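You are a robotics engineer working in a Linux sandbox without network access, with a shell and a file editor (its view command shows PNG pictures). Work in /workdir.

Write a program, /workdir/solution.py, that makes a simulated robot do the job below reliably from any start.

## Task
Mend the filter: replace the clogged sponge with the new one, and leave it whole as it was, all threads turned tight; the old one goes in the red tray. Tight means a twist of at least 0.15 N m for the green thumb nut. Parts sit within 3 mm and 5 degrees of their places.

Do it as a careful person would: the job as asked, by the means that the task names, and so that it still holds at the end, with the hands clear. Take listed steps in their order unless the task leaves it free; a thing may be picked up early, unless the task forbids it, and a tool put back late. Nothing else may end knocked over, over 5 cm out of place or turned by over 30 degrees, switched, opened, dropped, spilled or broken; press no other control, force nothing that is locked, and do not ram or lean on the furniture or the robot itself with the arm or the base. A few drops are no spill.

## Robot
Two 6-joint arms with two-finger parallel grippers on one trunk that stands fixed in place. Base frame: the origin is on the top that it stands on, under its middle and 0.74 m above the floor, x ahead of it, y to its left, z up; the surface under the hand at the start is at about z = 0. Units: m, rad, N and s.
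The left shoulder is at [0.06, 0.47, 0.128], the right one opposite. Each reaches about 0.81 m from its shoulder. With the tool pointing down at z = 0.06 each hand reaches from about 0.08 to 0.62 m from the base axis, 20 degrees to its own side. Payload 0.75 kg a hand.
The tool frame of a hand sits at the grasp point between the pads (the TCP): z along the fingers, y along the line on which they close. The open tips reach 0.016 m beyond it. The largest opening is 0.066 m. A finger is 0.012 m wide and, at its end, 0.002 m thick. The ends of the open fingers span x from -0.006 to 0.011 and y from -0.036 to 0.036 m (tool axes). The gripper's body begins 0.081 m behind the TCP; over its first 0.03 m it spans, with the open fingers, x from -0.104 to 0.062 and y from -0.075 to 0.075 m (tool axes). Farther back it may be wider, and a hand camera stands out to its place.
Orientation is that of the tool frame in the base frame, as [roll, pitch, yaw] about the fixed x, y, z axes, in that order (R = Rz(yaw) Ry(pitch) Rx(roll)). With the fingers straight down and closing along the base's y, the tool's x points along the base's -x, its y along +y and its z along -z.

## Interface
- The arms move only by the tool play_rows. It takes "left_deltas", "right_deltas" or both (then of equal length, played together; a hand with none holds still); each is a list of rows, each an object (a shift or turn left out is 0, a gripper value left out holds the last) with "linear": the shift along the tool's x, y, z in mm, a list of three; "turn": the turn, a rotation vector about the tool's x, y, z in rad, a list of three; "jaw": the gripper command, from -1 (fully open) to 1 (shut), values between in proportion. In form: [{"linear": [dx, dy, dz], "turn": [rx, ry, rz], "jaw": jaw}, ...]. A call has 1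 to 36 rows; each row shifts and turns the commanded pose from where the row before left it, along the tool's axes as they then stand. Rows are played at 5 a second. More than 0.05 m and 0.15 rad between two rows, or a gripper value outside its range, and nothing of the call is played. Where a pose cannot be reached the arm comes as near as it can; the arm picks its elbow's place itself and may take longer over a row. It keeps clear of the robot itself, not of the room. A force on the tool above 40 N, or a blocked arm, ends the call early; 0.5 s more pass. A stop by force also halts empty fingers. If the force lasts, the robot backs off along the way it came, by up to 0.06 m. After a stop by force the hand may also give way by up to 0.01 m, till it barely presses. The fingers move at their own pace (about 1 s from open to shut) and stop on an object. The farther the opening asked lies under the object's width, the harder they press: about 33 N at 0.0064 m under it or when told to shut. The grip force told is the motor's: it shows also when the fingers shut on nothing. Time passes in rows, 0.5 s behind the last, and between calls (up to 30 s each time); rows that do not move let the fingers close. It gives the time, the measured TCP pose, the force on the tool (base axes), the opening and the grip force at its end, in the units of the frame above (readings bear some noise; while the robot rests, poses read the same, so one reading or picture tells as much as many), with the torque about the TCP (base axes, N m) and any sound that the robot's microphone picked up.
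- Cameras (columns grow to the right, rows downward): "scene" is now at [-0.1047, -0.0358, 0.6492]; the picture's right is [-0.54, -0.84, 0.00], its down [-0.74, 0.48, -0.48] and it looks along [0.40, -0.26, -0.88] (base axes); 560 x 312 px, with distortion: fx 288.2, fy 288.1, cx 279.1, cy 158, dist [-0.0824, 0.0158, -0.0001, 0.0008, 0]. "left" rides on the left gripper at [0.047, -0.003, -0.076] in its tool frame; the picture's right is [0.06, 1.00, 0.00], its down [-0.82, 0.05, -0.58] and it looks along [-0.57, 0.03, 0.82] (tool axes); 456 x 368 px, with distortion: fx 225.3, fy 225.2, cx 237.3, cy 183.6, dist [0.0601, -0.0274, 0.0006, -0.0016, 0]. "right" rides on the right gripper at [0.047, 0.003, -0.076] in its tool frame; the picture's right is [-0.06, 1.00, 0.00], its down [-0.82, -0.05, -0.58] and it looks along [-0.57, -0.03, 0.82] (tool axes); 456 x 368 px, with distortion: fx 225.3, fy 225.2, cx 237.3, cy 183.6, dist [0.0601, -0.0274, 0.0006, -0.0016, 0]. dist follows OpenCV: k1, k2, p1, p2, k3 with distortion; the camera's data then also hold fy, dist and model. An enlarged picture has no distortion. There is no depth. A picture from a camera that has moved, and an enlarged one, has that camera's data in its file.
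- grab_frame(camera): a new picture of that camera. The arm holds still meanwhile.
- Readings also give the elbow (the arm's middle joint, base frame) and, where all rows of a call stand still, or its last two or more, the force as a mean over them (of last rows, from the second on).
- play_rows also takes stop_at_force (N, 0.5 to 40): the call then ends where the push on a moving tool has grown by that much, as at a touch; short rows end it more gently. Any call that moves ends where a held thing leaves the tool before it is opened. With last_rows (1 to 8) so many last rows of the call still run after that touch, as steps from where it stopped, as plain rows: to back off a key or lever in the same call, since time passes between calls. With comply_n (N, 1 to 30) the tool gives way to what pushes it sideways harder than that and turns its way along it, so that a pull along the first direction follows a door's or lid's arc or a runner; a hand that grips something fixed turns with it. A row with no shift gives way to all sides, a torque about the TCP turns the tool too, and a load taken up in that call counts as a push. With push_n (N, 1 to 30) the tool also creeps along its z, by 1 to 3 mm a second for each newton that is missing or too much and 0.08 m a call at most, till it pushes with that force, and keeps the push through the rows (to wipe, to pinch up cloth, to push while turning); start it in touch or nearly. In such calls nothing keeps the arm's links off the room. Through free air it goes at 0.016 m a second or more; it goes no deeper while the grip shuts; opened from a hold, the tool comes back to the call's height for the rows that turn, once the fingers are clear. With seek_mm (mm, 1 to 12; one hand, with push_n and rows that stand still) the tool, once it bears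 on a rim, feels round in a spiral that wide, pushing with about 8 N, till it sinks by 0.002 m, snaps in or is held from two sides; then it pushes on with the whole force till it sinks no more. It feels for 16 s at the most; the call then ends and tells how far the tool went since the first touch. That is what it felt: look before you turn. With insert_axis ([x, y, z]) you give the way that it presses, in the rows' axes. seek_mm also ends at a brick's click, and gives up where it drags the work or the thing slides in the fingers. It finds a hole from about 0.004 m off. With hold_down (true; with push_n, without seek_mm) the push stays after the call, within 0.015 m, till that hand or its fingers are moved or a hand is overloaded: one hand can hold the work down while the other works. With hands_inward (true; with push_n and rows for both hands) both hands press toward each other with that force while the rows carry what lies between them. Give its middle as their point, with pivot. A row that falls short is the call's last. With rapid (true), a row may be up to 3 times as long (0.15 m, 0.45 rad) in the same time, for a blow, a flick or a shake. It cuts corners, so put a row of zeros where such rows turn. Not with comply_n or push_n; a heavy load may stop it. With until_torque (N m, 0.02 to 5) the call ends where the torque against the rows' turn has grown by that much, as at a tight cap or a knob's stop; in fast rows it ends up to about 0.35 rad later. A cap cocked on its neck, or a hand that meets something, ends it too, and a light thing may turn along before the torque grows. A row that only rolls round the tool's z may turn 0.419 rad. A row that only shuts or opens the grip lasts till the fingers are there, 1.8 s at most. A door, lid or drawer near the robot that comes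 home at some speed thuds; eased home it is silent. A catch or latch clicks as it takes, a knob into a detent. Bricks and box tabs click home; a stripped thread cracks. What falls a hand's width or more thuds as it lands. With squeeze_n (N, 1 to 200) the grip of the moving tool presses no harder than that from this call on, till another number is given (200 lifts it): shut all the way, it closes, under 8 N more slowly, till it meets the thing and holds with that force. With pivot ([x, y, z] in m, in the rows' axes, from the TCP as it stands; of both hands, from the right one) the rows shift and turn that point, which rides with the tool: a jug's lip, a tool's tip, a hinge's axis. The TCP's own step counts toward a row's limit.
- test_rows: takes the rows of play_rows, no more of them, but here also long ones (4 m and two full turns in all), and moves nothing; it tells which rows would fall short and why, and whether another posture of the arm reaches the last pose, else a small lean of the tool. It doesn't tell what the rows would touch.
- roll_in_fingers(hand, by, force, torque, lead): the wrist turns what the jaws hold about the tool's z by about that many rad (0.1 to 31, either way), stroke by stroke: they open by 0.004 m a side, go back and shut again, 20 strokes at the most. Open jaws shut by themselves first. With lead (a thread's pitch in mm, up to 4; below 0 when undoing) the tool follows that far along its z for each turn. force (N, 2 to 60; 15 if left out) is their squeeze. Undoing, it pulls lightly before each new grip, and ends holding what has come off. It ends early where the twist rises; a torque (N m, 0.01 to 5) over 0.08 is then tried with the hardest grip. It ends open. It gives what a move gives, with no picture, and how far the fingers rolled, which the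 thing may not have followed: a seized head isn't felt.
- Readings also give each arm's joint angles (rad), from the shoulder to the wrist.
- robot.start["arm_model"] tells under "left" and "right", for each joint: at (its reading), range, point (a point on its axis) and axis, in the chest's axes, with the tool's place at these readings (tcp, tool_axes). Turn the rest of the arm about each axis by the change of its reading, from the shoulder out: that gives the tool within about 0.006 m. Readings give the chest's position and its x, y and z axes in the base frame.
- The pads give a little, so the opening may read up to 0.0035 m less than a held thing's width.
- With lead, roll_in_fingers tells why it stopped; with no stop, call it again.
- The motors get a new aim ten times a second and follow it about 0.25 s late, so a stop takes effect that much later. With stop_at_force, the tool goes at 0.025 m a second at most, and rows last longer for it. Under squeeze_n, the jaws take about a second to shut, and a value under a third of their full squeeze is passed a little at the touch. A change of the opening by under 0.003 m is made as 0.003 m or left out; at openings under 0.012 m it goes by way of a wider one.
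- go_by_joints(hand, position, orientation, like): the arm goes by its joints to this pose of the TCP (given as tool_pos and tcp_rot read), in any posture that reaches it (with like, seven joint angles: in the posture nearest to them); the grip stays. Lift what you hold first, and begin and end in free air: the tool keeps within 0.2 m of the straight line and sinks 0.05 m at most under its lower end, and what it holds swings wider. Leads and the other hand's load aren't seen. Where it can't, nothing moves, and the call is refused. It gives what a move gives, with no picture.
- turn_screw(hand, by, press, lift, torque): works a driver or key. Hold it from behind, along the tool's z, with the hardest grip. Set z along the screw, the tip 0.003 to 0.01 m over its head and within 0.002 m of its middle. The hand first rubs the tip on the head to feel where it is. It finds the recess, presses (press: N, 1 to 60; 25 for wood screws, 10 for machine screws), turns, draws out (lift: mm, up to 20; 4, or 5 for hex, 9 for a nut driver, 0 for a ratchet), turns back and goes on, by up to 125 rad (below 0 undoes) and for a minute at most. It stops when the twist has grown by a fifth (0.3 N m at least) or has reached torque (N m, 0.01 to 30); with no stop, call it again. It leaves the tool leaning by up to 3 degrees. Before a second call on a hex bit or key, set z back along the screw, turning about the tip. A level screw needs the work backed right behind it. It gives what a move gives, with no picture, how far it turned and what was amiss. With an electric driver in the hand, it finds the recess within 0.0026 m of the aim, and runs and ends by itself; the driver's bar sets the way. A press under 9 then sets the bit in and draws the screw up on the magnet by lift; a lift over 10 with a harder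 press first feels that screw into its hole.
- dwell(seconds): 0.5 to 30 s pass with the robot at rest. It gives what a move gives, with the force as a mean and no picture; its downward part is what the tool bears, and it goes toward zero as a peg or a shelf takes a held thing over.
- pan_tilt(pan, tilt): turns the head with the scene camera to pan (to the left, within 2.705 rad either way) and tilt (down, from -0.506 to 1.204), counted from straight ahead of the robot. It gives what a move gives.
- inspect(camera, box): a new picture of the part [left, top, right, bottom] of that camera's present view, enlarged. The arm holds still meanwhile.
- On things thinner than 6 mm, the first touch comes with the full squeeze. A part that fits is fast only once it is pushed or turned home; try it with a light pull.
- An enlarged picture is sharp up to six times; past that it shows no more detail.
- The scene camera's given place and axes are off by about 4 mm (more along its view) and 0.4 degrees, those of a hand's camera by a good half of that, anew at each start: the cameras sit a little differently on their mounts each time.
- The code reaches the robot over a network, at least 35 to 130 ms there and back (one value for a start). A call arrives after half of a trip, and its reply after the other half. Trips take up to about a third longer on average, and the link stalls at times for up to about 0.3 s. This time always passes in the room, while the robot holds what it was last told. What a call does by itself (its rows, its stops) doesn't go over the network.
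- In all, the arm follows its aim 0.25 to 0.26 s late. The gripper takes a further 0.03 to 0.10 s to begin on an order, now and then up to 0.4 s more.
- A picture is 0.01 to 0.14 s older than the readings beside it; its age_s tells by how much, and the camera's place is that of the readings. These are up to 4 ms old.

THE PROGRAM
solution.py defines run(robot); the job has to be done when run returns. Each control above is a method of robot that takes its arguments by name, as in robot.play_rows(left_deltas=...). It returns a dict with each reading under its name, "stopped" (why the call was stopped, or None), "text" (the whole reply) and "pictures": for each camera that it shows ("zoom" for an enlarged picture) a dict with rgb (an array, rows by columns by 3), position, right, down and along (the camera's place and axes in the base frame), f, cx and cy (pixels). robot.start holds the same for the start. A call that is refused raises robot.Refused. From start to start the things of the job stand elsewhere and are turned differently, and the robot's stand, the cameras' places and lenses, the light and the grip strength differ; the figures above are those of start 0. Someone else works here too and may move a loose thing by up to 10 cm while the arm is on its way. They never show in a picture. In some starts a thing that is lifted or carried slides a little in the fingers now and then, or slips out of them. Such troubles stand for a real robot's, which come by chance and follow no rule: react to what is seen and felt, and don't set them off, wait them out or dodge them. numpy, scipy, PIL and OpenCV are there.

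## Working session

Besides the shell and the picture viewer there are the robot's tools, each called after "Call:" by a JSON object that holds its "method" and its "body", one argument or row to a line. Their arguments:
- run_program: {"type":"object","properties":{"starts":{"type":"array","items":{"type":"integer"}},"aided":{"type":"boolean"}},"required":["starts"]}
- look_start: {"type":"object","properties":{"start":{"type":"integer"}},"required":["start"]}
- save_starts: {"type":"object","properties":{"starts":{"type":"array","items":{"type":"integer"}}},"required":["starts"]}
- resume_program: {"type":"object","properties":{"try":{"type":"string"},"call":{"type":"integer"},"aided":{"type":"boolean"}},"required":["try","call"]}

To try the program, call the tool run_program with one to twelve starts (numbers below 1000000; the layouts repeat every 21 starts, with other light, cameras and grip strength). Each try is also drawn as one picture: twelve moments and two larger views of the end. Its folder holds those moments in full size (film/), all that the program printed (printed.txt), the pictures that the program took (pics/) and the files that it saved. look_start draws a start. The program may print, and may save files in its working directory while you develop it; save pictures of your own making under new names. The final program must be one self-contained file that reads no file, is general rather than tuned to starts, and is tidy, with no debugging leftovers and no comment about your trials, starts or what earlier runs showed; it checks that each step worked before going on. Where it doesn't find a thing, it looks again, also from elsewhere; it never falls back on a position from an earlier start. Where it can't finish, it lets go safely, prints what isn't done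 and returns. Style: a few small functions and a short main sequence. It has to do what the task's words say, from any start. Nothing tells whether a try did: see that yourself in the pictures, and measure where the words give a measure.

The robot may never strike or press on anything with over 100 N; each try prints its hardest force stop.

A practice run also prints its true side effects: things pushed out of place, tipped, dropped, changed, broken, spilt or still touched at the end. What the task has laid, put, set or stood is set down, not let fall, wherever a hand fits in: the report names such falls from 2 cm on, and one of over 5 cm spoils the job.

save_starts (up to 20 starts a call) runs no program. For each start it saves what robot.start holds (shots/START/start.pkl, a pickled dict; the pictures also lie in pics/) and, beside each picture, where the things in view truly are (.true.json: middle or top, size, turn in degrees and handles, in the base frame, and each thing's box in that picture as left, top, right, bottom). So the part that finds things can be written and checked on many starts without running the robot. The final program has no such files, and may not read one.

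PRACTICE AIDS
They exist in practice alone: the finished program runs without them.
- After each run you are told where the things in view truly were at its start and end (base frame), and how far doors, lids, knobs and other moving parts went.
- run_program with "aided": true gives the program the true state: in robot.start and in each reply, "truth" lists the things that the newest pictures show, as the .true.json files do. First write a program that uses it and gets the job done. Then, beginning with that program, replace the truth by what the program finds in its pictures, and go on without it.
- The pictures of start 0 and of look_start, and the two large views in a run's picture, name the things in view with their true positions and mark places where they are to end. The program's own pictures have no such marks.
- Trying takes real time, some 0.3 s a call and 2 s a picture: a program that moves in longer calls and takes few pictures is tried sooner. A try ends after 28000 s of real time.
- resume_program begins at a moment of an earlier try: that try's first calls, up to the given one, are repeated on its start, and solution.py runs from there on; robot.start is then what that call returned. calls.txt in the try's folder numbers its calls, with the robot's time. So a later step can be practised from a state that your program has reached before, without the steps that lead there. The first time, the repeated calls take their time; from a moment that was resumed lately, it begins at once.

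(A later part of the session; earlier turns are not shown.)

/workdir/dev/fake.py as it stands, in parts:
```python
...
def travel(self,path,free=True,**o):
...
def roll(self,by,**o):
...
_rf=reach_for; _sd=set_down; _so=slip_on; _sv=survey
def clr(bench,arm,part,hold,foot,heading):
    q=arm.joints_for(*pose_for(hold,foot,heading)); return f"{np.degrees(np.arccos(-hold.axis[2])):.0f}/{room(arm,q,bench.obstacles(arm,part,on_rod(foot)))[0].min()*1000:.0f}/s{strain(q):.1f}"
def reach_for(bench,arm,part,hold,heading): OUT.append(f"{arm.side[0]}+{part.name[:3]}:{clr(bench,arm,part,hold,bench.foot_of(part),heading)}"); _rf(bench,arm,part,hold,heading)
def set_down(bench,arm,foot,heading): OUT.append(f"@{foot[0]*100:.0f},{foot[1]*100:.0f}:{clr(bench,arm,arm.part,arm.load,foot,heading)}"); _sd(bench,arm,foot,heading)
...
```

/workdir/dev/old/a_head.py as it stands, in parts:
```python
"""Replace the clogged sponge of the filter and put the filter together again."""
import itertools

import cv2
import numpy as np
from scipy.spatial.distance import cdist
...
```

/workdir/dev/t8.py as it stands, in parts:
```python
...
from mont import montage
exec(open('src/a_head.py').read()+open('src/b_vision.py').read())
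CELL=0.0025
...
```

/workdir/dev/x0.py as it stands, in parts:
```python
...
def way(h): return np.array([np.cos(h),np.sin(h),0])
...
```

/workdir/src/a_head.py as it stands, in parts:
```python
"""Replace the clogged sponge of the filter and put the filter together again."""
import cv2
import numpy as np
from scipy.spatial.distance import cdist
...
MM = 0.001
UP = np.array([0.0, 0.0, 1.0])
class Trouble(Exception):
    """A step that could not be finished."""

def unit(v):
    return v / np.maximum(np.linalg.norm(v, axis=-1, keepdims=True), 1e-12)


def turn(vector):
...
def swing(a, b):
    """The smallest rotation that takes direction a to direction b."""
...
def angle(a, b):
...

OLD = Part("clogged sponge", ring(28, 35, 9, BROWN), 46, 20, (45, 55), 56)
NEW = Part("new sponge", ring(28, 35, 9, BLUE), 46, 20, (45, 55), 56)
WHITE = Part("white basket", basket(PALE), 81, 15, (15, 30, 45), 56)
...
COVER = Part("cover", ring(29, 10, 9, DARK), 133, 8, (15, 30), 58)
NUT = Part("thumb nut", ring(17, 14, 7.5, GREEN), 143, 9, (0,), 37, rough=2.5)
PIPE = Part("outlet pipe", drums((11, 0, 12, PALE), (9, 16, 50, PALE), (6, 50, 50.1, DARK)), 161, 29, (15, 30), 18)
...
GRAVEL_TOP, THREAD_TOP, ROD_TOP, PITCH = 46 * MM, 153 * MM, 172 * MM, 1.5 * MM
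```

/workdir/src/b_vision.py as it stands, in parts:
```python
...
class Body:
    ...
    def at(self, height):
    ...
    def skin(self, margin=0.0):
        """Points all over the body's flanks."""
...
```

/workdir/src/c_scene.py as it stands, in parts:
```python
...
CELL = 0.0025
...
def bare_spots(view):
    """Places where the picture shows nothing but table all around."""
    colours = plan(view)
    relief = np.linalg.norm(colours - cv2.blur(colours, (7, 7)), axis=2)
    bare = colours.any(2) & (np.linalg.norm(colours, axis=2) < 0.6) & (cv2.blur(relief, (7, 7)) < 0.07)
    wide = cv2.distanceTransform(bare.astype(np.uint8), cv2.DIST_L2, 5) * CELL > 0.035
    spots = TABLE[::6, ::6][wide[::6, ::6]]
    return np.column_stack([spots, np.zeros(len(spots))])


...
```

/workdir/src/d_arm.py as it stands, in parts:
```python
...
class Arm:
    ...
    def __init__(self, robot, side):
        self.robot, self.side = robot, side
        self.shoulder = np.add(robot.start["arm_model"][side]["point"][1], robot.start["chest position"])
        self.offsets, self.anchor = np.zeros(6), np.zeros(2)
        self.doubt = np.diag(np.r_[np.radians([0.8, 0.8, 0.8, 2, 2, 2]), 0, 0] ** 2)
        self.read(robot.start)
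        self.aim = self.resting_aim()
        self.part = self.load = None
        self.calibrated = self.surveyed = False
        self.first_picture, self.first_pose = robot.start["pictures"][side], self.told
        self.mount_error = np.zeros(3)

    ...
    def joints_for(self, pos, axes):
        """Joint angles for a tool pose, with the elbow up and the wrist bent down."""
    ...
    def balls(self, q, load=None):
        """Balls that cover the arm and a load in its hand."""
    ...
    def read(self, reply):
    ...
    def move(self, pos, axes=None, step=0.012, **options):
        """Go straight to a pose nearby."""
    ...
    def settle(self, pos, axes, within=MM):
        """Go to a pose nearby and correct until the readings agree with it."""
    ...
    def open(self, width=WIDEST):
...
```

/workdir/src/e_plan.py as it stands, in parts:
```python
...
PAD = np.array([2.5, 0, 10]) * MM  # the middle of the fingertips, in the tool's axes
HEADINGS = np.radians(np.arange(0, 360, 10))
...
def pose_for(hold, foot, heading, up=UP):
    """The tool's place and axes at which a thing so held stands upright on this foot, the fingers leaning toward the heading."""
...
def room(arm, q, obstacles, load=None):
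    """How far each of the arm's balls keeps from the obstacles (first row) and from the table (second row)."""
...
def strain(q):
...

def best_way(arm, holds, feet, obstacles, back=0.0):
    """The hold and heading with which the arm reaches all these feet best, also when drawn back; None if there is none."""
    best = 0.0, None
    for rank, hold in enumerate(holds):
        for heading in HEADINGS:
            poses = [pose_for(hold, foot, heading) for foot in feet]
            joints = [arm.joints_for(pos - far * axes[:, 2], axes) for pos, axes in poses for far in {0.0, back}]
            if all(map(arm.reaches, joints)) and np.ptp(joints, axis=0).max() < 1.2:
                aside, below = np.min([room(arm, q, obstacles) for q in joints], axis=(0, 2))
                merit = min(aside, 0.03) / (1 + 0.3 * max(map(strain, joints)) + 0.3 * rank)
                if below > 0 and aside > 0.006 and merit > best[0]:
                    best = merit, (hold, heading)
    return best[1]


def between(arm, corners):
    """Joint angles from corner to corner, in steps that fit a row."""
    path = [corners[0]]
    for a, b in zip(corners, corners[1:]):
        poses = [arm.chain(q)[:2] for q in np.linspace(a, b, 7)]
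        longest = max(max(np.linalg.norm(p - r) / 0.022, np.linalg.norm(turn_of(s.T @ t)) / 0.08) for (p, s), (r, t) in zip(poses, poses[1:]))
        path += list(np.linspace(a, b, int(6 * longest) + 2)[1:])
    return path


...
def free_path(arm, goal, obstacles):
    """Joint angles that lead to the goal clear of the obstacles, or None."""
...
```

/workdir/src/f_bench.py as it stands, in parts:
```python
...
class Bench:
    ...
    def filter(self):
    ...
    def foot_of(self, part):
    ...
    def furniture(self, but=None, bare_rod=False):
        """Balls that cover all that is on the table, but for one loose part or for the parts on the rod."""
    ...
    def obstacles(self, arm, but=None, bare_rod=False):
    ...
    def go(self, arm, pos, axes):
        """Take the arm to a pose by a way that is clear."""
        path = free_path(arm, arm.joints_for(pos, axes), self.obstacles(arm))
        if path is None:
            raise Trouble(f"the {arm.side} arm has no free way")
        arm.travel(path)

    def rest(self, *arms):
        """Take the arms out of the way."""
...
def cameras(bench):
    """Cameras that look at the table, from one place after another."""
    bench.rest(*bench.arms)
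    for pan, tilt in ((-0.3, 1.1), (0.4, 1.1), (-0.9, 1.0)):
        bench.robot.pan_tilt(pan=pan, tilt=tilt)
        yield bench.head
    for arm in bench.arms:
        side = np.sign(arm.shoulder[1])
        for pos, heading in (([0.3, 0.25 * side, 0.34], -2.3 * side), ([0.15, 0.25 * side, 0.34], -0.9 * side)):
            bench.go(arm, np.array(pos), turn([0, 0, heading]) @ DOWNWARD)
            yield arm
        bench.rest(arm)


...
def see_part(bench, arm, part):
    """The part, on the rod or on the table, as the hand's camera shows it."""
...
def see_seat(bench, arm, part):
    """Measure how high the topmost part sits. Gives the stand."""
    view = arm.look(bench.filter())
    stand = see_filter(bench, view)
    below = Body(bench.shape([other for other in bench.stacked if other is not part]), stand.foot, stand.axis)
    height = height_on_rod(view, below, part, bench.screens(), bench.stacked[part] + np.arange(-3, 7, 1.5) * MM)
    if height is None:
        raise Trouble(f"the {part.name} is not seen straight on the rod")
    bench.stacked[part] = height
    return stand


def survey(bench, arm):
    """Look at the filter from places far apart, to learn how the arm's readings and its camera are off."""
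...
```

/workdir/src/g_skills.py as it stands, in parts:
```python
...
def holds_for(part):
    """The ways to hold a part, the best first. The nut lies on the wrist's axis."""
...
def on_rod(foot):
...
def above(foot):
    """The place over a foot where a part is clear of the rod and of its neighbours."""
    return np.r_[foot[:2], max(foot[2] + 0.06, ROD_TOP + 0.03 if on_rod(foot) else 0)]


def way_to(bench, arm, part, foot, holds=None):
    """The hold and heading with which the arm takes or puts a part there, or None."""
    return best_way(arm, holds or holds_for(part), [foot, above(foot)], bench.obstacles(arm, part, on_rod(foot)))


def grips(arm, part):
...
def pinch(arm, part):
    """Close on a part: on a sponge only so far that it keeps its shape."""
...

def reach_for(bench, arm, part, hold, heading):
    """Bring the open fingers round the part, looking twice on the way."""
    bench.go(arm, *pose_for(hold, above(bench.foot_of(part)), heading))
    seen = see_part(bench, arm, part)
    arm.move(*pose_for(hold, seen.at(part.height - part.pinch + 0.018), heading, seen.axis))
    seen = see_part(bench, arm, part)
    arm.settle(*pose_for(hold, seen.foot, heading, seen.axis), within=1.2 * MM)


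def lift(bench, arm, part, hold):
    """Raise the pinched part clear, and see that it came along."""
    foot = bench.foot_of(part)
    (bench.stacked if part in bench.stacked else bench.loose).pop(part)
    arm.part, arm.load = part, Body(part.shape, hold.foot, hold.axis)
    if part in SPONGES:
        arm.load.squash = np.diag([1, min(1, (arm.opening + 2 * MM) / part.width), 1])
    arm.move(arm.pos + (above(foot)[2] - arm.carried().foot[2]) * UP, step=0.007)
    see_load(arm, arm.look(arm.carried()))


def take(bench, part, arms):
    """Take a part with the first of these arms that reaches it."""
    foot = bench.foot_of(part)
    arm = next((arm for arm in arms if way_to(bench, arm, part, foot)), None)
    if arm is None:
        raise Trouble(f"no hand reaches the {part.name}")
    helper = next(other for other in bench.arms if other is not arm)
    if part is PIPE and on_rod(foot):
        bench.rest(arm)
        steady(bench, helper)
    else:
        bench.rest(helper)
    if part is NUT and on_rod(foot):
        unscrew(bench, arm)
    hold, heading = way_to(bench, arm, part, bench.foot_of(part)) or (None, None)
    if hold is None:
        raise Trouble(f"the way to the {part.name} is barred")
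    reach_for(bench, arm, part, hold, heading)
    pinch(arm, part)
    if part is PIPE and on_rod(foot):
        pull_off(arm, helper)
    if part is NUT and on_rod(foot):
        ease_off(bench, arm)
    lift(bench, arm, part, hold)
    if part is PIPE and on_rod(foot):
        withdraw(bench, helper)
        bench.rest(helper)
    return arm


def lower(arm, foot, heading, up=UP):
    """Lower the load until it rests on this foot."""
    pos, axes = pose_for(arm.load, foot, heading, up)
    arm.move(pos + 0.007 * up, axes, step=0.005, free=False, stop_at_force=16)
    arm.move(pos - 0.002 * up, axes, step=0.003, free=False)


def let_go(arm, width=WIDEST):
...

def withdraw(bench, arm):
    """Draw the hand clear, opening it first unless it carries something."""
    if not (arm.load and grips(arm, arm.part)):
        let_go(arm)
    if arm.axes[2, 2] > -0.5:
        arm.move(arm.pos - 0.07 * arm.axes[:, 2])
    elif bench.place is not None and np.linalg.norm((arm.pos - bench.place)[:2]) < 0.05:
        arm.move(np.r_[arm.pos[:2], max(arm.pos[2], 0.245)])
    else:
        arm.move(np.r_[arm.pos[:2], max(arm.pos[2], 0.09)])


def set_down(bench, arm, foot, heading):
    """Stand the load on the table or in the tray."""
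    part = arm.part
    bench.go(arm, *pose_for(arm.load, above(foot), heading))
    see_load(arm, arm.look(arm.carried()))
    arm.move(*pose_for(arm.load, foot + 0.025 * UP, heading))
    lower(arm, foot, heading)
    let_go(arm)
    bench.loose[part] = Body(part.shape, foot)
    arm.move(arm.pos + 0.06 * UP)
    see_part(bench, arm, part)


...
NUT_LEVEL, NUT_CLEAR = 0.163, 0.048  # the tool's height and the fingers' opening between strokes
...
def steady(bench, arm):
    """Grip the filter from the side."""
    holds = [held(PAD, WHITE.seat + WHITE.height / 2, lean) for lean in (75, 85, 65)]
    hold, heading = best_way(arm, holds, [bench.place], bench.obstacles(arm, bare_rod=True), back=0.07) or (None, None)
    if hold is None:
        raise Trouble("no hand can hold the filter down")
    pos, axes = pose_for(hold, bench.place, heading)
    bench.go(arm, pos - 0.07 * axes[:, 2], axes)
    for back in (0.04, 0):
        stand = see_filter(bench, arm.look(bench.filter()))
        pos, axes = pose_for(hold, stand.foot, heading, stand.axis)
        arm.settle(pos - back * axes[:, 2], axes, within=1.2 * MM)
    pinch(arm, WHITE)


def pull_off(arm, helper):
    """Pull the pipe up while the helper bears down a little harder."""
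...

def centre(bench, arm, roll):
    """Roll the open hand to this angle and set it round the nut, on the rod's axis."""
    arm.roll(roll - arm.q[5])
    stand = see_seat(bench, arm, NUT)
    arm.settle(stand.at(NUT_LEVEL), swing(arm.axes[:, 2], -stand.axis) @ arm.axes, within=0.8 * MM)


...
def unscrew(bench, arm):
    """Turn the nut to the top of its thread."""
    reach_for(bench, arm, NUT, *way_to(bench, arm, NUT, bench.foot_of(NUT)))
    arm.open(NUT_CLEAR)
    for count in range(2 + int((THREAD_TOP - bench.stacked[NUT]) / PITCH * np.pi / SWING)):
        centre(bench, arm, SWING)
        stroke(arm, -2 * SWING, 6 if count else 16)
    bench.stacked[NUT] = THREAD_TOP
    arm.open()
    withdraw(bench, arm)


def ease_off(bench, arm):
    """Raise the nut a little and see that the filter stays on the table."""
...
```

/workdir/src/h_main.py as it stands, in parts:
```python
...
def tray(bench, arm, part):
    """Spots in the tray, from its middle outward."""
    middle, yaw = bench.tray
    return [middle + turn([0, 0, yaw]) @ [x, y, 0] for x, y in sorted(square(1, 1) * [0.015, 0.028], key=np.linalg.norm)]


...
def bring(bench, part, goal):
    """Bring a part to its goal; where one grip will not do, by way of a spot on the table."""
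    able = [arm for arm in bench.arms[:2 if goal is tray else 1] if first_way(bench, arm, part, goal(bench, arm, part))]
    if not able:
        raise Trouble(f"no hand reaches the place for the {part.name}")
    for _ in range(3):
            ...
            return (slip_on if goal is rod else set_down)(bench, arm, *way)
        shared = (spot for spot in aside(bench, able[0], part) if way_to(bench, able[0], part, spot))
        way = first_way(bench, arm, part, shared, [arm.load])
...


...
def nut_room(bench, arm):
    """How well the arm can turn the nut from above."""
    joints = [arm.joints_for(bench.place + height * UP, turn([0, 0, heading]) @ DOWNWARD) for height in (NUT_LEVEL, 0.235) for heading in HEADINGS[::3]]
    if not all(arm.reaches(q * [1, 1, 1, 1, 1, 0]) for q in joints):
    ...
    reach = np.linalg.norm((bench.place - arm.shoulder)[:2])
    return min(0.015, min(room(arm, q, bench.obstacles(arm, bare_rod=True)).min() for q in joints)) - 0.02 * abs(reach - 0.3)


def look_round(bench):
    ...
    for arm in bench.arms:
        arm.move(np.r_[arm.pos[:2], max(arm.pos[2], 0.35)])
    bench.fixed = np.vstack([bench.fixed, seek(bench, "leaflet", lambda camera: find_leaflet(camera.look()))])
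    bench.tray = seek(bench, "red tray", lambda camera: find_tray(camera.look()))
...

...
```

```bash
cd /workdir && python3 - <<'EOF'
p='src/c_scene.py'; s=open(p).read()
s=s.replace("    wide = cv2.distanceTransform(bare.astype(np.uint8), cv2.DIST_L2, 5) * CELL > 0.035\n","    wide = cv2.distanceTransform(np.pad(bare, 1).astype(np.uint8), cv2.DIST_L2, 5)[1:-1, 1:-1] * CELL > 0.04\n")
open(p,'w').write(s)
EOF
python3 dev/fake.py "[0]+list(range(2,20))" v | sed -e 's/ r+whi:[^ ]* rod:.*| /| /' -e 's/\/s[0-9.]*//g'
```

```text
--- 0 [0.117, -0.283] [0.217, -0.265]
r+out:15/30 @-1,-25:15/31 r+thu:0/25 r+thu:0/24 @7,-16:0/39 r+cov:15/24 @17,-16:15/30 r+ora:15/24 @-4,-16:15/34 r+whi:30/24 @13,-6:30/30 r+clo:45/16 @19,9:45/10 r+new:45/12 rod:45/16| rows 2293 cpu 4
--- 2 [0.166, -0.035] [0.009, -0.261]
   !! out of range left [-1.06  0.6   0.3   0.    2.25 -1.06] look_round
   !! out of range left [-1.02  0.58  0.25  0.    2.32 -1.01] rest
r+out:15/30 @10,-15:15/35 r+thu:0/25 r+thu:0/24 @26,-13:0/26 r+cov:15/24 @1,-13:15/37 r+ora:15/25 @35,-9:15/30 r+whi:15/17 @19,-18:15/30 l+clo:45/16 @6,26:45/10 r+new:45/43 rod:45/16| rows 2495 cpu 5
--- 3 [0.205, 0.025] [0.13, -0.238]
   !! out of range right [ 1.06  0.51  0.47 -0.    2.17  1.06] look_round
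   !! out of range right [ 1.01  0.57  0.25 -0.    2.33  1.01] rest
l+out:15/30 @10,9:15/46 l+thu:0/25 l+thu:0/24 @31,12:0/33 l+cov:15/24 @1,12:15/45 l+ora:15/24 @41,12:15/52 l+whi:15/17 @35,21:15/35 l+clo:45/16 @18,25:45/9 l+new:45/30 rod:45/16 l+whi:15/35 rod:15/17 l+ora:15/52 rod:15/24 l+cov:15/45 rod:15/24 l+thu:0/33 rod:0/25 l+out:15/46 rod:15/30 | rows 2478 cpu 5
--- 4 [0.131, -0.053] [0.187, -0.129]
   !! out of range left [-1.06  0.59  0.28  0.    2.29 -1.05] look_round
   !! out of range left [-1.01  0.57  0.25  0.    2.33 -1.01] rest
r+out:15/30 @8,-18:15/29 r+thu:0/25 r+thu:0/24 @28,-3:0/44 r+cov:15/24 @-1,-13:15/29 r+ora:15/25 @16,-24:15/32 r+whi:15/17 @26,-21:15/29 l+clo:45/16 @20,24:45/10 r+new:45/20 rod:45/16| rows 2459 cpu 4
--- 5 [0.133, -0.005] [0.04, -0.18]
   !! out of range left [-1.05  0.5   0.39  0.    2.26 -1.05] look_round
   !! out of range left [-1.    0.46  0.44  0.    2.25 -1.  ] rest
Trying again: the outlet pipe cannot be handed on to its place.
Stopped: regroup. Not done: take off the outlet pipe, take off the thumb nut, take off the cover, take off the orange basket, take off the white basket, put the clogged sponge in the tray, fit the new sponge, fit the white basket, fit the orange basket, fit the cover, fit the thumb nut, fit the outlet pipe.
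l+out:15/31 @16,-15:15/25 l+out:15/25 @31,-3:15/31 l+out:15/31 @16,-15:15/25 | rows 1091 cpu 4
--- 6 [0.285, -0.02] [0.211, -0.186]
   !! out of range right [ 1.05  0.42  0.53 -0.    2.2   1.05] look_round
   !! out of range left [-1.06  0.57  0.35 -0.    2.23 -1.06] look_round
   !! out of range right [ 1.    0.39  0.57 -0.    2.19  1.  ] rest
   !! out of range left [-1.02  0.58  0.25 -0.    2.32 -1.02] rest
r+out:15/30 @16,-4:15/41 r+thu:0/25 r+thu:0/24 @35,-13:0/10 r+cov:15/24 @11,-13:15/32 r+ora:15/25 @17,5:15/31 r+whi:15/17 @20,-10:15/27 l+clo:45/16 @13,23:45/12 r+new:45/25 rod:45/16| rows 2431 cpu 4
--- 7 [0.132, -0.065] [0.038, -0.131]
r+out:15/30 @26,-3:15/28 r+thu:0/25 r+thu:0/24 @19,-19:0/32 r+cov:15/24 @10,-22:15/36 r+ora:15/25 @-2,-22:15/39 r+whi:15/17 @20,-28:15/30 r+clo:45/16 @17,17:45/9 r+new:45/23 rod:45/16| rows 2382 cpu 4
--- 8 [0.163, -0.169] [0.213, -0.339]
Trying again: the clogged sponge cannot be handed on to its place.
Stopped: regroup. Not done: put the clogged sponge in the tray, fit the new sponge, fit the white basket, fit the orange basket, fit the cover, fit the thumb nut, fit the outlet pipe.
r+out:15/30 @19,-4:15/27 r+thu:0/25 r+thu:0/24 @28,-10:0/30 r+cov:15/24 @4,-15:15/42 r+ora:15/24 @5,-25:15/49 r+whi:15/17 @11,-6:15/31 r+clo:45/16 @26,2:45/32 r+clo:45/32 @16,3:45/11 r+clo:45/11 @28,2:45/29 | rows 1643 cpu 4
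--- 9 [0.283, -0.001] [0.118, -0.186]
   !! out of range left [-1.05  0.47  0.46  0.    2.23 -1.05] look_round
   !! out of range left [-1.    0.43  0.5   0.    2.22 -1.  ] rest
   !! out of range right [ 1.13  0.83  0.2   0.    2.12 -2.7 ] withdraw
Trying again: the way to the thumb nut is barred.
Stopped: regroup. Not done: take off the thumb nut, take off the cover, take off the orange basket, take off the white basket, put the clogged sponge in the tray, fit the new sponge, fit the white basket, fit the orange basket, fit the cover, fit the thumb nut, fit the outlet pipe.
   !! out of range right [ 1.13  0.82  0.2  -0.    2.12 -2.7 ] withdraw
   !! out of range right [ 1.14  0.79  0.28  0.02  2.12 -2.71] rest
r+out:15/30 @16,-3:15/41 r+thu:0/25 | rows 810 cpu 2
--- 10 [0.065, -0.271] [0.093, -0.282]
r+out:15/30 @-4,-19:15/26 r+thu:0/25 r+thu:0/24 @20,-27:0/33 r+cov:15/24 @4,-13:15/30 r+ora:15/24 @23,-36:15/33 r+whi:30/24 @-4,-25:30/23 r+clo:45/16 @20,-9:45/10 r+new:45/8 rod:45/16| rows 2325 cpu 4
--- 11 [0.171, -0.148] [0.087, -0.107]
r+out:15/30 @25,-4:15/27 r+thu:0/25 r+thu:0/24 @7,-24:0/45 r+cov:15/24 @19,-28:15/36 r+ora:15/24 @31,-12:15/33 r+whi:15/17 @16,-1:15/33 r+clo:45/16 @15,17:45/9 r+new:45/17 rod:45/16| rows 2436 cpu 4
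--- 12 [0.071, -0.149] [0.161, -0.214]
r+out:15/30 @-4,-22:15/37 r+thu:0/25 r+thu:0/24 @20,-10:0/46 r+cov:15/24 @-5,-13:15/23 r+ora:15/24 @26,-18:15/34 r+whi:15/17 @11,-4:15/35 r+clo:45/16 @18,9:45/11 r+new:45/30 rod:45/16| rows 2312 cpu 5
--- 13 [0.179, -0.068] [0.035, -0.293]
r+out:15/30 @23,-19:15/51 r+thu:0/25 r+thu:0/24 @13,-19:0/30 r+cov:15/24 @5,-13:15/33 r+ora:15/24 @37,-9:15/24 r+whi:15/17 @20,-28:15/48 r+clo:45/16 @17,12:45/8 r+new:45/38 rod:45/16| rows 2393 cpu 4
--- 14 [0.06, -0.238] [0.151, -0.243]
Trying again: the new sponge cannot be handed on to its place.
Stopped: regroup. Not done: fit the new sponge, fit the white basket, fit the orange basket, fit the cover, fit the thumb nut, fit the outlet pipe.
r+out:15/30 @11,-12:15/30 r+thu:0/25 r+thu:0/24 @-2,-13:0/28 r+cov:15/24 @20,-15:15/33 r+ora:15/24 @13,-3:15/29 r+whi:30/24 @31,-12:30/47 r+clo:45/16 @26,11:45/11 l+new:45/9 @5,-13:45/13 l+new:45/13 @41,-13:45/22 l+new:45/22 @5,-13:45/13 | rows 1865 cpu 4
--- 15 [0.119, 0.091] [0.175, -0.221]
l+out:15/30 @23,2:15/30 l+thu:0/25 l+thu:0/24 @-1,12:0/34 l+cov:15/24 @26,18:15/50 l+ora:15/25 @13,-4:15/29 l+whi:15/17 @31,8:15/32 l+clo:45/16 @12,29:45/10 l+new:45/21 rod:45/16 l+whi:15/32 rod:15/17 l+ora:15/29 rod:15/25 l+cov:15/50 rod:15/24 l+thu:0/34 rod:0/25 l+out:15/30 rod:15/31 | rows 2441 cpu 5
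--- 16 [0.131, -0.184] [0.013, -0.157]
r+out:15/31 @16,-6:15/28 r+thu:0/25 r+thu:0/24 @26,-16:0/33 r+cov:15/24 @25,-6:15/33 r+ora:15/25 @2,-27:15/43 r+whi:15/17 @25,-33:15/60 l+clo:45/16 @24,23:45/10 r+new:45/32 rod:45/16| rows 2298 cpu 4
--- 17 [0.223, -0.07] [0.199, -0.252]
r+out:15/30 @10,-10:15/43 r+thu:0/25 r+thu:0/24 @13,2:nan/31 r+cov:15/24 @11,-19:15/31 r+ora:15/24 @1,-13:15/32 r+whi:15/17 @26,-18:15/28 l+clo:45/16 @15,24:45/10 r+new:45/31 rod:45/16| rows 2436 cpu 5
--- 18 [0.191, -0.17] [0.14, -0.328]
r+out:15/30 @7,-13:15/37 r+thu:0/25 r+thu:0/24 @13,-6:0/33 r+cov:15/24 @31,-10:15/32 r+ora:15/24 @25,-30:15/38 r+whi:15/17 @7,-22:15/40 r+clo:45/16 @19,10:45/10 r+new:45/16 rod:45/16| rows 2353 cpu 4
--- 19 [0.133, -0.083] [0.134, -0.329]
Trying again: the outlet pipe cannot be handed on to its place.
Stopped: regroup. Not done: take off the outlet pipe, take off the thumb nut, take off the cover, take off the orange basket, take off the white basket, put the clogged sponge in the tray, fit the new sponge, fit the white basket, fit the orange basket, fit the cover, fit the thumb nut, fit the outlet pipe.
l+out:30/31 @8,-21:30/8 l+out:30/8 @26,-3:30/44 l+out:15/38 @1,-13:15/18 | rows 1163 cpu 4/workdir/dev/fake.py:32: RuntimeWarning: invalid value encountered in arccos
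  q=arm.joints_for(*pose_for(hold,foot,heading)); return f"{np.degrees(np.arccos(-hold.axis[2])):.0f}/{room(arm,q,bench.obstacles(arm,part,on_rod(foot)))[0].min()*1000:.0f}/s{strain(q):.1f}"
```

```bash
cd /workdir && python3 - <<'EOF'
import pickle
st=pickle.load(open('shots/0/start.pkl','rb')); print(st['arm_model']['right']['range'])
p='src/e_plan.py'; s=open(p).read()
a=s.index("def best_way"); b=s.index("def between")
s=s[:a]+'''def best_way(arm, holds, feet, obstacles, back=0.0):
    """The first hold with which the arm reaches all these feet with room to spare, also when drawn back, and its best heading; or None."""
    for least, hold in itertools.product((0.014, 0.006), holds):
        merits = {}
        for heading in HEADINGS:
            poses = [pose_for(hold, foot, heading) for foot in feet]
            joints = [arm.joints_for(pos - far * axes[:, 2], axes) for pos, axes in poses for far in {0.0, back}]
            if all(map(arm.reaches, joints)) and np.ptp(joints, axis=0).max() < 1.2:
                aside, below = np.min([room(arm, q, obstacles) for q in joints], axis=(0, 2))
                if below > 0 and aside > least:
                    merits[heading] = min(aside, 0.03) / (1 + 0.3 * max(map(strain, joints)))
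        if merits:
            return hold, max(merits, key=merits.get)
    return None


'''+s[b:]
open(p,'w').write(s)
p='src/a_head.py'; s=open(p).read()
s=s.replace('"""\nimport cv2','"""\nimport itertools\n\nimport cv2')
s=s.replace('BLUE), 46, 20, (45, 55), 56)','BLUE), 46, 20, (45, 55, 15), 56)').replace('BROWN), 46, 20, (45, 55), 56)','BROWN), 46, 20, (45, 55, 15), 56)').replace("143, 9, (0,), 37","143, 9, (0, 15), 37")
open(p,'w').write(s)
p='src/g_skills.py'; s=open(p).read()
s=s.replace("    return np.r_[foot[:2], max(foot[2] + 0.06, ROD_TOP + 0.03 if on_rod(foot) else 0)]","    return np.r_[foot[:2], ROD_TOP + 0.035 if on_rod(foot) else 0.065]")
s=s.replace('''def way_to(bench, arm, part, foot, holds=None):
    """The hold and heading with which the arm takes or puts a part there, or None."""
    return best_way(arm, holds or holds_for(part), [foot, above(foot)], bench.obstacles(arm, part, on_rod(foot)))
''','''def way_to(bench, arm, part, foot, holds=None):
    """The hold and heading with which the arm takes or puts a part there once the other arm has made way, or None."""
    return best_way(arm, holds or holds_for(part), [foot, above(foot)], bench.furniture(part, on_rod(foot)))
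''')
a=s.index("def reach_for"); b=s.index("def lift(")
s=s[:a]+'''def reach_for(bench, arm, part):
    """Bring the open fingers round the part, looking twice on the way. Gives the hold that they will have on it."""
    foot = bench.foot_of(part)
    hold, heading = needed(best_way(arm, holds_for(part), [foot, above(foot)], bench.obstacles(arm, part, on_rod(foot))), f"the way to the {part.name} is barred")
    bench.go(arm, *pose_for(hold, above(foot), heading))
    seen = see_part(bench, arm, part)
    arm.move(*pose_for(hold, seen.at(part.height - part.pinch + 0.018), heading, seen.axis))
    seen = see_part(bench, arm, part)
    arm.settle(*pose_for(hold, seen.foot, heading, seen.axis), within=1.2 * MM)
    return hold


'''+s[b:]
a=s.index("def take("); b=s.index("def lower(")
s=s[:a]+'''def take(bench, part, arms):
    """Take a part with the first of these arms that reaches it."""
    foot = bench.foot_of(part)
    arm = needed(next((arm for arm in arms if way_to(bench, arm, part, foot)), None), f"no hand reaches the {part.name}")
    helper = next(other for other in bench.arms if other is not arm)
    if part is PIPE and on_rod(foot):
        take_pipe(bench, arm, helper)
        return arm
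    bench.rest(helper)
    if part is NUT and on_rod(foot):
        unscrew(bench, arm)
    hold = reach_for(bench, arm, part)
    pinch(arm, part)
    if part is NUT and on_rod(foot):
        ease_off(bench, arm)
    lift(bench, arm, part, hold)
    return arm


'''+s[b:]
a=s.index("def withdraw("); b=s.index("def set_down(")
s=s[:a]+'''def withdraw(bench, arm):
    """Draw the hand clear, opening it first unless it carries something."""
    if not (arm.load and grips(arm, arm.part)):
        let_go(arm)
    if arm.axes[2, 2] > -0.5:
        return arm.move(arm.pos - 0.07 * arm.axes[:, 2])
    at_filter = bench.place is not None and np.linalg.norm((arm.pos - bench.place)[:2]) < 0.05
    top = bench.filter().skin()[:, 2].max() if at_filter else 0.05
    lowest = min(z - radius for *_, z, radius in arm.balls(arm.q, arm.load))
    if lowest < top + 0.015:
        arm.move(arm.pos + (top + 0.02 - lowest) * UP)


'''+s[b:]
s=s.replace('''    hold, heading = best_way(arm, holds, [bench.place], bench.obstacles(arm, bare_rod=True), back=0.07) or (None, None)
    if hold is None:
        raise Trouble("no hand can hold the filter down")
''','''    hold, heading = needed(best_way(arm, holds, [bench.place], bench.furniture(bare_rod=True), back=0.07), "no hand can hold the filter down")
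''')
s=s.replace('''def centre(bench, arm, roll):
    """Roll the open hand to this angle and set it round the nut, on the rod's axis."""
    arm.roll(roll - arm.q[5])
''','''def take_pipe(bench, arm, helper):
    bench.rest(arm)
    steady(bench, helper)
    hold = reach_for(bench, arm, PIPE)
    pinch(arm, PIPE)
    pull_off(arm, helper)
    lift(bench, arm, PIPE, hold)
    withdraw(bench, helper)
    bench.rest(helper)


def centre(bench, arm, roll):
    """Roll the open hand to this angle and set it round the nut, on the rod's axis."""
    if angle(arm.axes[:, 2], -UP) > 3:
        arm.move(np.r_[arm.pos[:2] + arm.axes[:2] @ PAD, NUT_LEVEL + 0.005], swing(arm.axes[:, 2], -UP) @ arm.axes)
    arm.roll(roll - arm.q[5])
''')
s=s.replace("reach_for(bench, arm, NUT, *way_to(bench, arm, NUT, bench.foot_of(NUT)))","reach_for(bench, arm, NUT)")
s=s.replace("arm.pos[:2] + arm.axes[:2] @ PAD","arm.pos[:2] + arm.axes[:2, 2] * PAD[2]")
open(p,'w').write(s)
p='src/a_head.py'; s=open(p).read()
s=s.replace('''def unit(v):''','''def needed(thing, complaint):
    if thing is None:
        raise Trouble(complaint)
    return thing


def unit(v):''')
open(p,'w').write(s)
p='src/f_bench.py'; s=open(p).read()
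s=s.replace('''        path = free_path(arm, arm.joints_for(pos, axes), self.obstacles(arm))
        if path is None:
            raise Trouble(f"the {arm.side} arm has no free way")
        arm.travel(path)
''','''        arm.travel(needed(free_path(arm, arm.joints_for(pos, axes), self.obstacles(arm)), f"the {arm.side} arm has no free way"))
''')
s=s.replace('''    if height is None:
        raise Trouble(f"the {part.name} is not seen straight on the rod")
    bench.stacked[part] = height
''','''    bench.stacked[part] = needed(height, f"the {part.name} is not seen straight on the rod")
''')
open(p,'w').write(s)
p='src/h_main.py'; s=open(p).read()
s=s.replace("        arm.move(np.r_[arm.pos[:2], max(arm.pos[2], 0.35)])\n","        arm.travel(between(arm, [arm.q, arm.q - [0, 0.2, 0, 0, 0, 0]]))\n")
s=s.replace("for height in (NUT_LEVEL, 0.235) for heading in HEADINGS[::3]]","for height in (NUT_LEVEL, 0.2) for heading in HEADINGS[::3]]")
s=s.replace("room(arm, q, bench.obstacles(arm, bare_rod=True))","room(arm, q, bench.furniture(bare_rod=True))")
s=s.replace("if way_to(bench, able[0], part, spot))","if way_to(bench, able[0], part, spot, holds_for(part)[:2]))")
s=s.replace("    return [middle + turn([0, 0, yaw]) @ [x, y, 0] for","    return [middle + turn([0, 0, yaw]) @ [x, y, 0.003] for")
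s=s.replace('''            for arm in bench.arms:
                if not arm.surveyed:
                    bench.rest(*[other for other in bench.arms if other is not arm])
                    survey(bench, arm)
''','''            for arm, other in itertools.permutations(bench.arms):
                if not arm.surveyed:
                    bench.rest(other)
                    survey(bench, arm)
''')
open(p,'w').write(s)
p='dev/fake.py'; s=open(p).read()
s=s.replace('''def reach_for(bench,arm,part,hold,heading): OUT.append(f"{arm.side[0]}+{part.name[:3]}:{clr(bench,arm,part,hold,bench.foot_of(part),heading)}"); _rf(bench,arm,part,hold,heading)''',
'''def reach_for(bench,arm,part):
    h=_rf(bench,arm,part); OUT.append(f"{arm.side[0]}+{part.name[:3]}:{np.degrees(np.arccos(min(1,-h.axis[2]))):.0f}/{room(arm,arm.q,bench.obstacles(arm,part,on_rod(bench.foot_of(part))))[0].min()*1000:.0f}/s{strain(arm.q):.1f}"); return h
_st=steady
def steady(bench,arm): _st(bench,arm); OUT.append(f"hold {np.degrees(np.arccos(-arm.axes[2,2])):.0f}/{room(arm,arm.q,bench.furniture(bare_rod=True))[0].min()*1000:.0f} nutroom {nut_room(bench,bench.arms[0])*1000:.0f}")''').replace("np.arccos(-hold.axis[2])","np.arccos(min(1,-hold.axis[2]))")
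open(p,'w').write(s)
EOF
python3 dev/fake.py "range(20)" v | sed -e 's/ .+whi:[^ ]* rod:.*| /| /' -e 's/\/s[0-9.]*//g'
```

```text
[[-3.05433, 3.05433], [-1.81514, 1.22173], [0.0, 0.0], [0.03491, 3.10669], [-3.05433, 3.05433], [-1.8326, 2.19911], [-3.05433, 3.05433]]
--- 0 [0.117, -0.283] [0.217, -0.265]
hold 75/24 nutroom 13 r+out:15/30 @-1,-25:15/31 r+thu:0/25 r+thu:0/24 @7,-16:0/39 r+cov:15/24 @17,-16:15/30 r+ora:15/24 @-4,-16:15/34 r+whi:15/17 @13,-6:15/37 r+clo:45/16 @19,9:45/12 r+new:15/28 @26,-21:15/30 r+new:45/33 rod:45/16| rows 2437 cpu 3
--- 1 [0.251, -0.09] [0.116, -0.13]
hold 75/24 nutroom 12 r+out:15/30 @23,-22:15/34 r+thu:0/25 r+thu:0/24 @14,-3:0/31 r+cov:15/24 @14,-24:15/36 r+ora:15/25 @31,-21:15/27 r+whi:15/17 @25,-31:15/38 r+clo:45/16 @13,15:45/11 r+new:45/35 rod:45/16| rows 2408 cpu 3
--- 2 [0.166, -0.035] [0.009, -0.261]
hold 75/24 nutroom 12 r+out:15/30 @10,-15:15/35 r+thu:0/25 r+thu:0/24 @26,-13:0/26 r+cov:15/24 @1,-13:15/37 r+ora:15/25 @35,-9:15/30 r+whi:15/17 @19,-18:15/30 l+clo:45/16 @6,26:45/12 r+new:45/43 rod:45/16| rows 2475 cpu 4
--- 3 [0.205, 0.025] [0.13, -0.238]
hold 75/24 nutroom 12 l+out:15/30 @10,9:15/46 l+thu:0/25 l+thu:0/24 @31,12:0/33 l+cov:15/24 @1,12:15/45 l+ora:15/24 @41,12:15/52 l+whi:15/17 @35,21:15/35 l+clo:45/16 @18,25:45/12 l+new:45/30 rod:45/16| rows 2466 cpu 4
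--- 4 [0.131, -0.053] [0.187, -0.129]
hold 75/24 nutroom 13 r+out:15/30 @8,-18:15/29 r+thu:0/25 r+thu:0/24 @28,-3:0/44 r+cov:15/24 @-1,-13:15/29 r+ora:15/25 @16,-24:15/32 r+whi:15/17 @26,-21:15/29 l+clo:45/16 @20,24:45/11 r+new:45/20 rod:45/16| rows 2438 cpu 4
--- 5 [0.133, -0.005] [0.04, -0.18]
hold 75/24 nutroom 12 r+out:15/30 @16,-15:15/41 r+thu:0/25 r+thu:0/24 @31,-4:0/13 r+cov:15/24 @-5,-13:15/39 r+ora:15/25 @14,-24:15/31 r+whi:15/17 @8,-10:15/24 l+clo:45/16 @7,19:45/14 r+new:45/30 rod:45/16| rows 2579 cpu 5
--- 6 [0.285, -0.02] [0.211, -0.186]
hold 75/24 nutroom 11 r+out:15/30 @16,-4:15/41 r+thu:0/25 r+thu:0/24 @35,-13:0/10 r+cov:15/24 @11,-13:15/32 r+ora:15/25 @17,5:15/31 r+whi:15/17 @20,-10:15/27 l+clo:45/16 @13,23:45/14 r+new:45/25 rod:45/16| rows 2413 cpu 4
--- 7 [0.132, -0.065] [0.038, -0.131]
hold 75/24 nutroom 13 r+out:15/30 @26,-3:15/28 r+thu:0/25 r+thu:0/24 @19,-19:0/32 r+cov:15/24 @10,-22:15/36 r+ora:15/25 @-2,-22:15/39 r+whi:15/17 @20,-28:15/30 r+clo:45/16 @17,17:45/12 r+new:45/23 rod:45/16| rows 2372 cpu 4
--- 8 [0.163, -0.169] [0.213, -0.339]
hold 75/24 nutroom 15 r+out:15/30 @19,-4:15/27 r+thu:0/25 r+thu:0/24 @28,-10:0/30 r+cov:15/24 @4,-15:15/42 r+ora:15/24 @5,-25:15/49 r+whi:15/17 @11,-6:15/31 r+clo:45/16 @19,18:45/6 r+new:45/37 rod:45/16| rows 2338 cpu 3
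--- 9 [0.283, -0.001] [0.118, -0.186]
   !! out of range right [ 1.14  0.68  0.2  -0.03  2.01  0.08] withdraw
   !! out of range right [ 1.1   0.61  0.24 -0.02  2.03  0.07] rest
hold 75/24 nutroom 11 r+out:15/30 @16,-3:15/41 r+thu:0/25 r+thu:0/24 @22,-12:0/29 r+cov:15/24 @22,-24:15/35 r+ora:15/25 @10,-9:15/36 r+whi:15/17 @14,6:15/33 l+clo:45/16 @24,20:45/12 r+new:45/30 rod:45/16| rows 2479 cpu 4
--- 10 [0.065, -0.271] [0.093, -0.282]
hold 75/24 nutroom 13 r+out:15/30 @-4,-19:15/26 r+thu:0/25 r+thu:0/24 @20,-27:0/33 r+cov:15/24 @4,-13:15/30 r+ora:15/24 @23,-36:15/33 r+whi:15/17 @-4,-25:15/22 r+clo:45/16 @20,-9:45/12 r+new:45/8 rod:45/16| rows 2315 cpu 3
--- 11 [0.171, -0.148] [0.087, -0.107]
hold 75/24 nutroom 14 r+out:15/30 @25,-4:15/27 r+thu:0/25 r+thu:0/24 @7,-24:0/45 r+cov:15/24 @19,-28:15/36 r+ora:15/24 @31,-12:15/33 r+whi:15/17 @16,-1:15/33 r+clo:45/16 @13,16:45/8 r+new:45/17 rod:45/16| rows 2414 cpu 3
--- 12 [0.071, -0.149] [0.161, -0.214]
hold 75/24 nutroom 15 r+out:15/30 @-4,-22:15/37 r+thu:0/25 r+thu:0/24 @20,-10:0/46 r+cov:15/24 @-5,-13:15/23 r+ora:15/24 @26,-18:15/34 r+whi:15/17 @11,-4:15/35 r+clo:45/16 @18,9:45/14 r+new:45/30 rod:45/16| rows 2294 cpu 4
--- 13 [0.179, -0.068] [0.035, -0.293]
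hold 75/24 nutroom 13 r+out:15/30 @23,-19:15/51 r+thu:0/25 r+thu:0/24 @13,-19:0/30 r+cov:15/24 @5,-13:15/33 r+ora:15/24 @37,-9:15/24 r+whi:15/17 @20,-28:15/48 r+clo:45/16 @17,12:45/11 r+new:45/38 rod:45/16| rows 2386 cpu 3
--- 14 [0.06, -0.238] [0.151, -0.243]
hold 75/24 nutroom 14 r+out:15/30 @11,-12:15/30 r+thu:0/25 r+thu:0/24 @-2,-13:0/28 r+cov:15/24 @20,-15:15/33 r+ora:15/24 @13,-3:15/29 r+whi:15/17 @31,-12:15/29 r+clo:45/16 @26,11:45/13 r+new:15/16 @5,-13:15/23 r+new:45/16 rod:45/16| rows 2476 cpu 3
--- 15 [0.119, 0.091] [0.175, -0.221]
hold 75/24 nutroom 13 l+out:15/30 @23,2:15/30 l+thu:0/25 l+thu:0/24 @-1,12:0/34 l+cov:15/24 @26,18:15/50 l+ora:15/25 @13,-4:15/29 l+whi:15/17 @31,8:15/32 l+clo:45/16 @12,29:45/12 l+new:45/21 rod:45/16| rows 2416 cpu 5
--- 16 [0.131, -0.184] [0.013, -0.157]
hold 75/24 nutroom 15 r+out:15/31 @16,-6:15/28 r+thu:0/25 r+thu:0/24 @26,-16:0/33 r+cov:15/24 @25,-6:15/33 r+ora:15/25 @2,-27:15/43 r+whi:15/17 @25,-33:15/60 l+clo:45/16 @24,23:45/12 r+new:45/32 rod:45/16| rows 2353 cpu 4
--- 17 [0.223, -0.07] [0.199, -0.252]
hold 75/24 nutroom 12 r+out:15/30 @10,-10:15/43 r+thu:0/25 r+thu:0/24 @13,2:0/31 r+cov:15/24 @11,-19:15/31 r+ora:15/24 @1,-13:15/32 r+whi:15/17 @26,-18:15/28 l+clo:45/16 @15,24:45/12 r+new:45/31 rod:45/16| rows 2420 cpu 4
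--- 18 [0.191, -0.17] [0.14, -0.328]
hold 75/24 nutroom 14 r+out:15/30 @7,-13:15/37 r+thu:0/25 r+thu:0/24 @13,-6:0/33 r+cov:15/24 @31,-10:15/32 r+ora:15/24 @25,-30:15/38 r+whi:15/17 @7,-22:15/40 r+clo:45/16 @19,10:45/13 r+new:45/16 rod:45/16| rows 2346 cpu 3
--- 19 [0.133, -0.083] [0.134, -0.329]
hold 75/24 nutroom 13 r+out:15/30 @19,-21:15/51 r+thu:0/25 r+thu:0/24 @8,-21:0/30 r+cov:15/24 @1,-13:15/31 r+ora:15/25 @26,-3:15/34 r+whi:15/17 @32,-12:15/33 r+clo:45/16 @4,18:45/11 r+new:45/15 rod:45/16| rows 2431 cpu 3
```

```bash
cd /workdir && ls runs/019_start1 runs/019_start1/pics | head -40; tail -5 runs/019_start1/calls.txt; tail -3 runs/019_start1/times.txt; df -h /workdir | tail -1; du -sh runs
```

```text
runs/019_start1:
calls.txt
film
film.png
log.pkl
pics
printed.txt
solution.py
state147.pkl
state183.pkl
times.txt

runs/019_start1/pics:
139_right.json
139_right.png
140_zoom.json
140_zoom.png
142_zoom.json
142_zoom.png
143_zoom.json
143_zoom.png
144_scene.json
144_scene.png
150_scene.json
150_scene.png
154_scene.json
154_scene.png
160_scene.json
160_scene.png
166_scene.json
166_scene.png
172_scene.json
172_scene.png
179_scene.json
179_scene.png
182_scene.json
182_scene.png
185_scene.json
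185_scene.png
188_scene.json
210 295.1 s play_rows
211 296.8 s play_rows
212 298.4 s play_rows
213 298.4 s inspect
214 298.6 s grab_frame
212 play_rows real 0.7 sim 1.6 at 298.4
213 inspect real 0.4 sim 0.0 at 298.4
214 grab_frame real 0.4 sim 0.0 at 298.4
/dev/vda        252G  1.7G   80G   3% /
285M	runs
```

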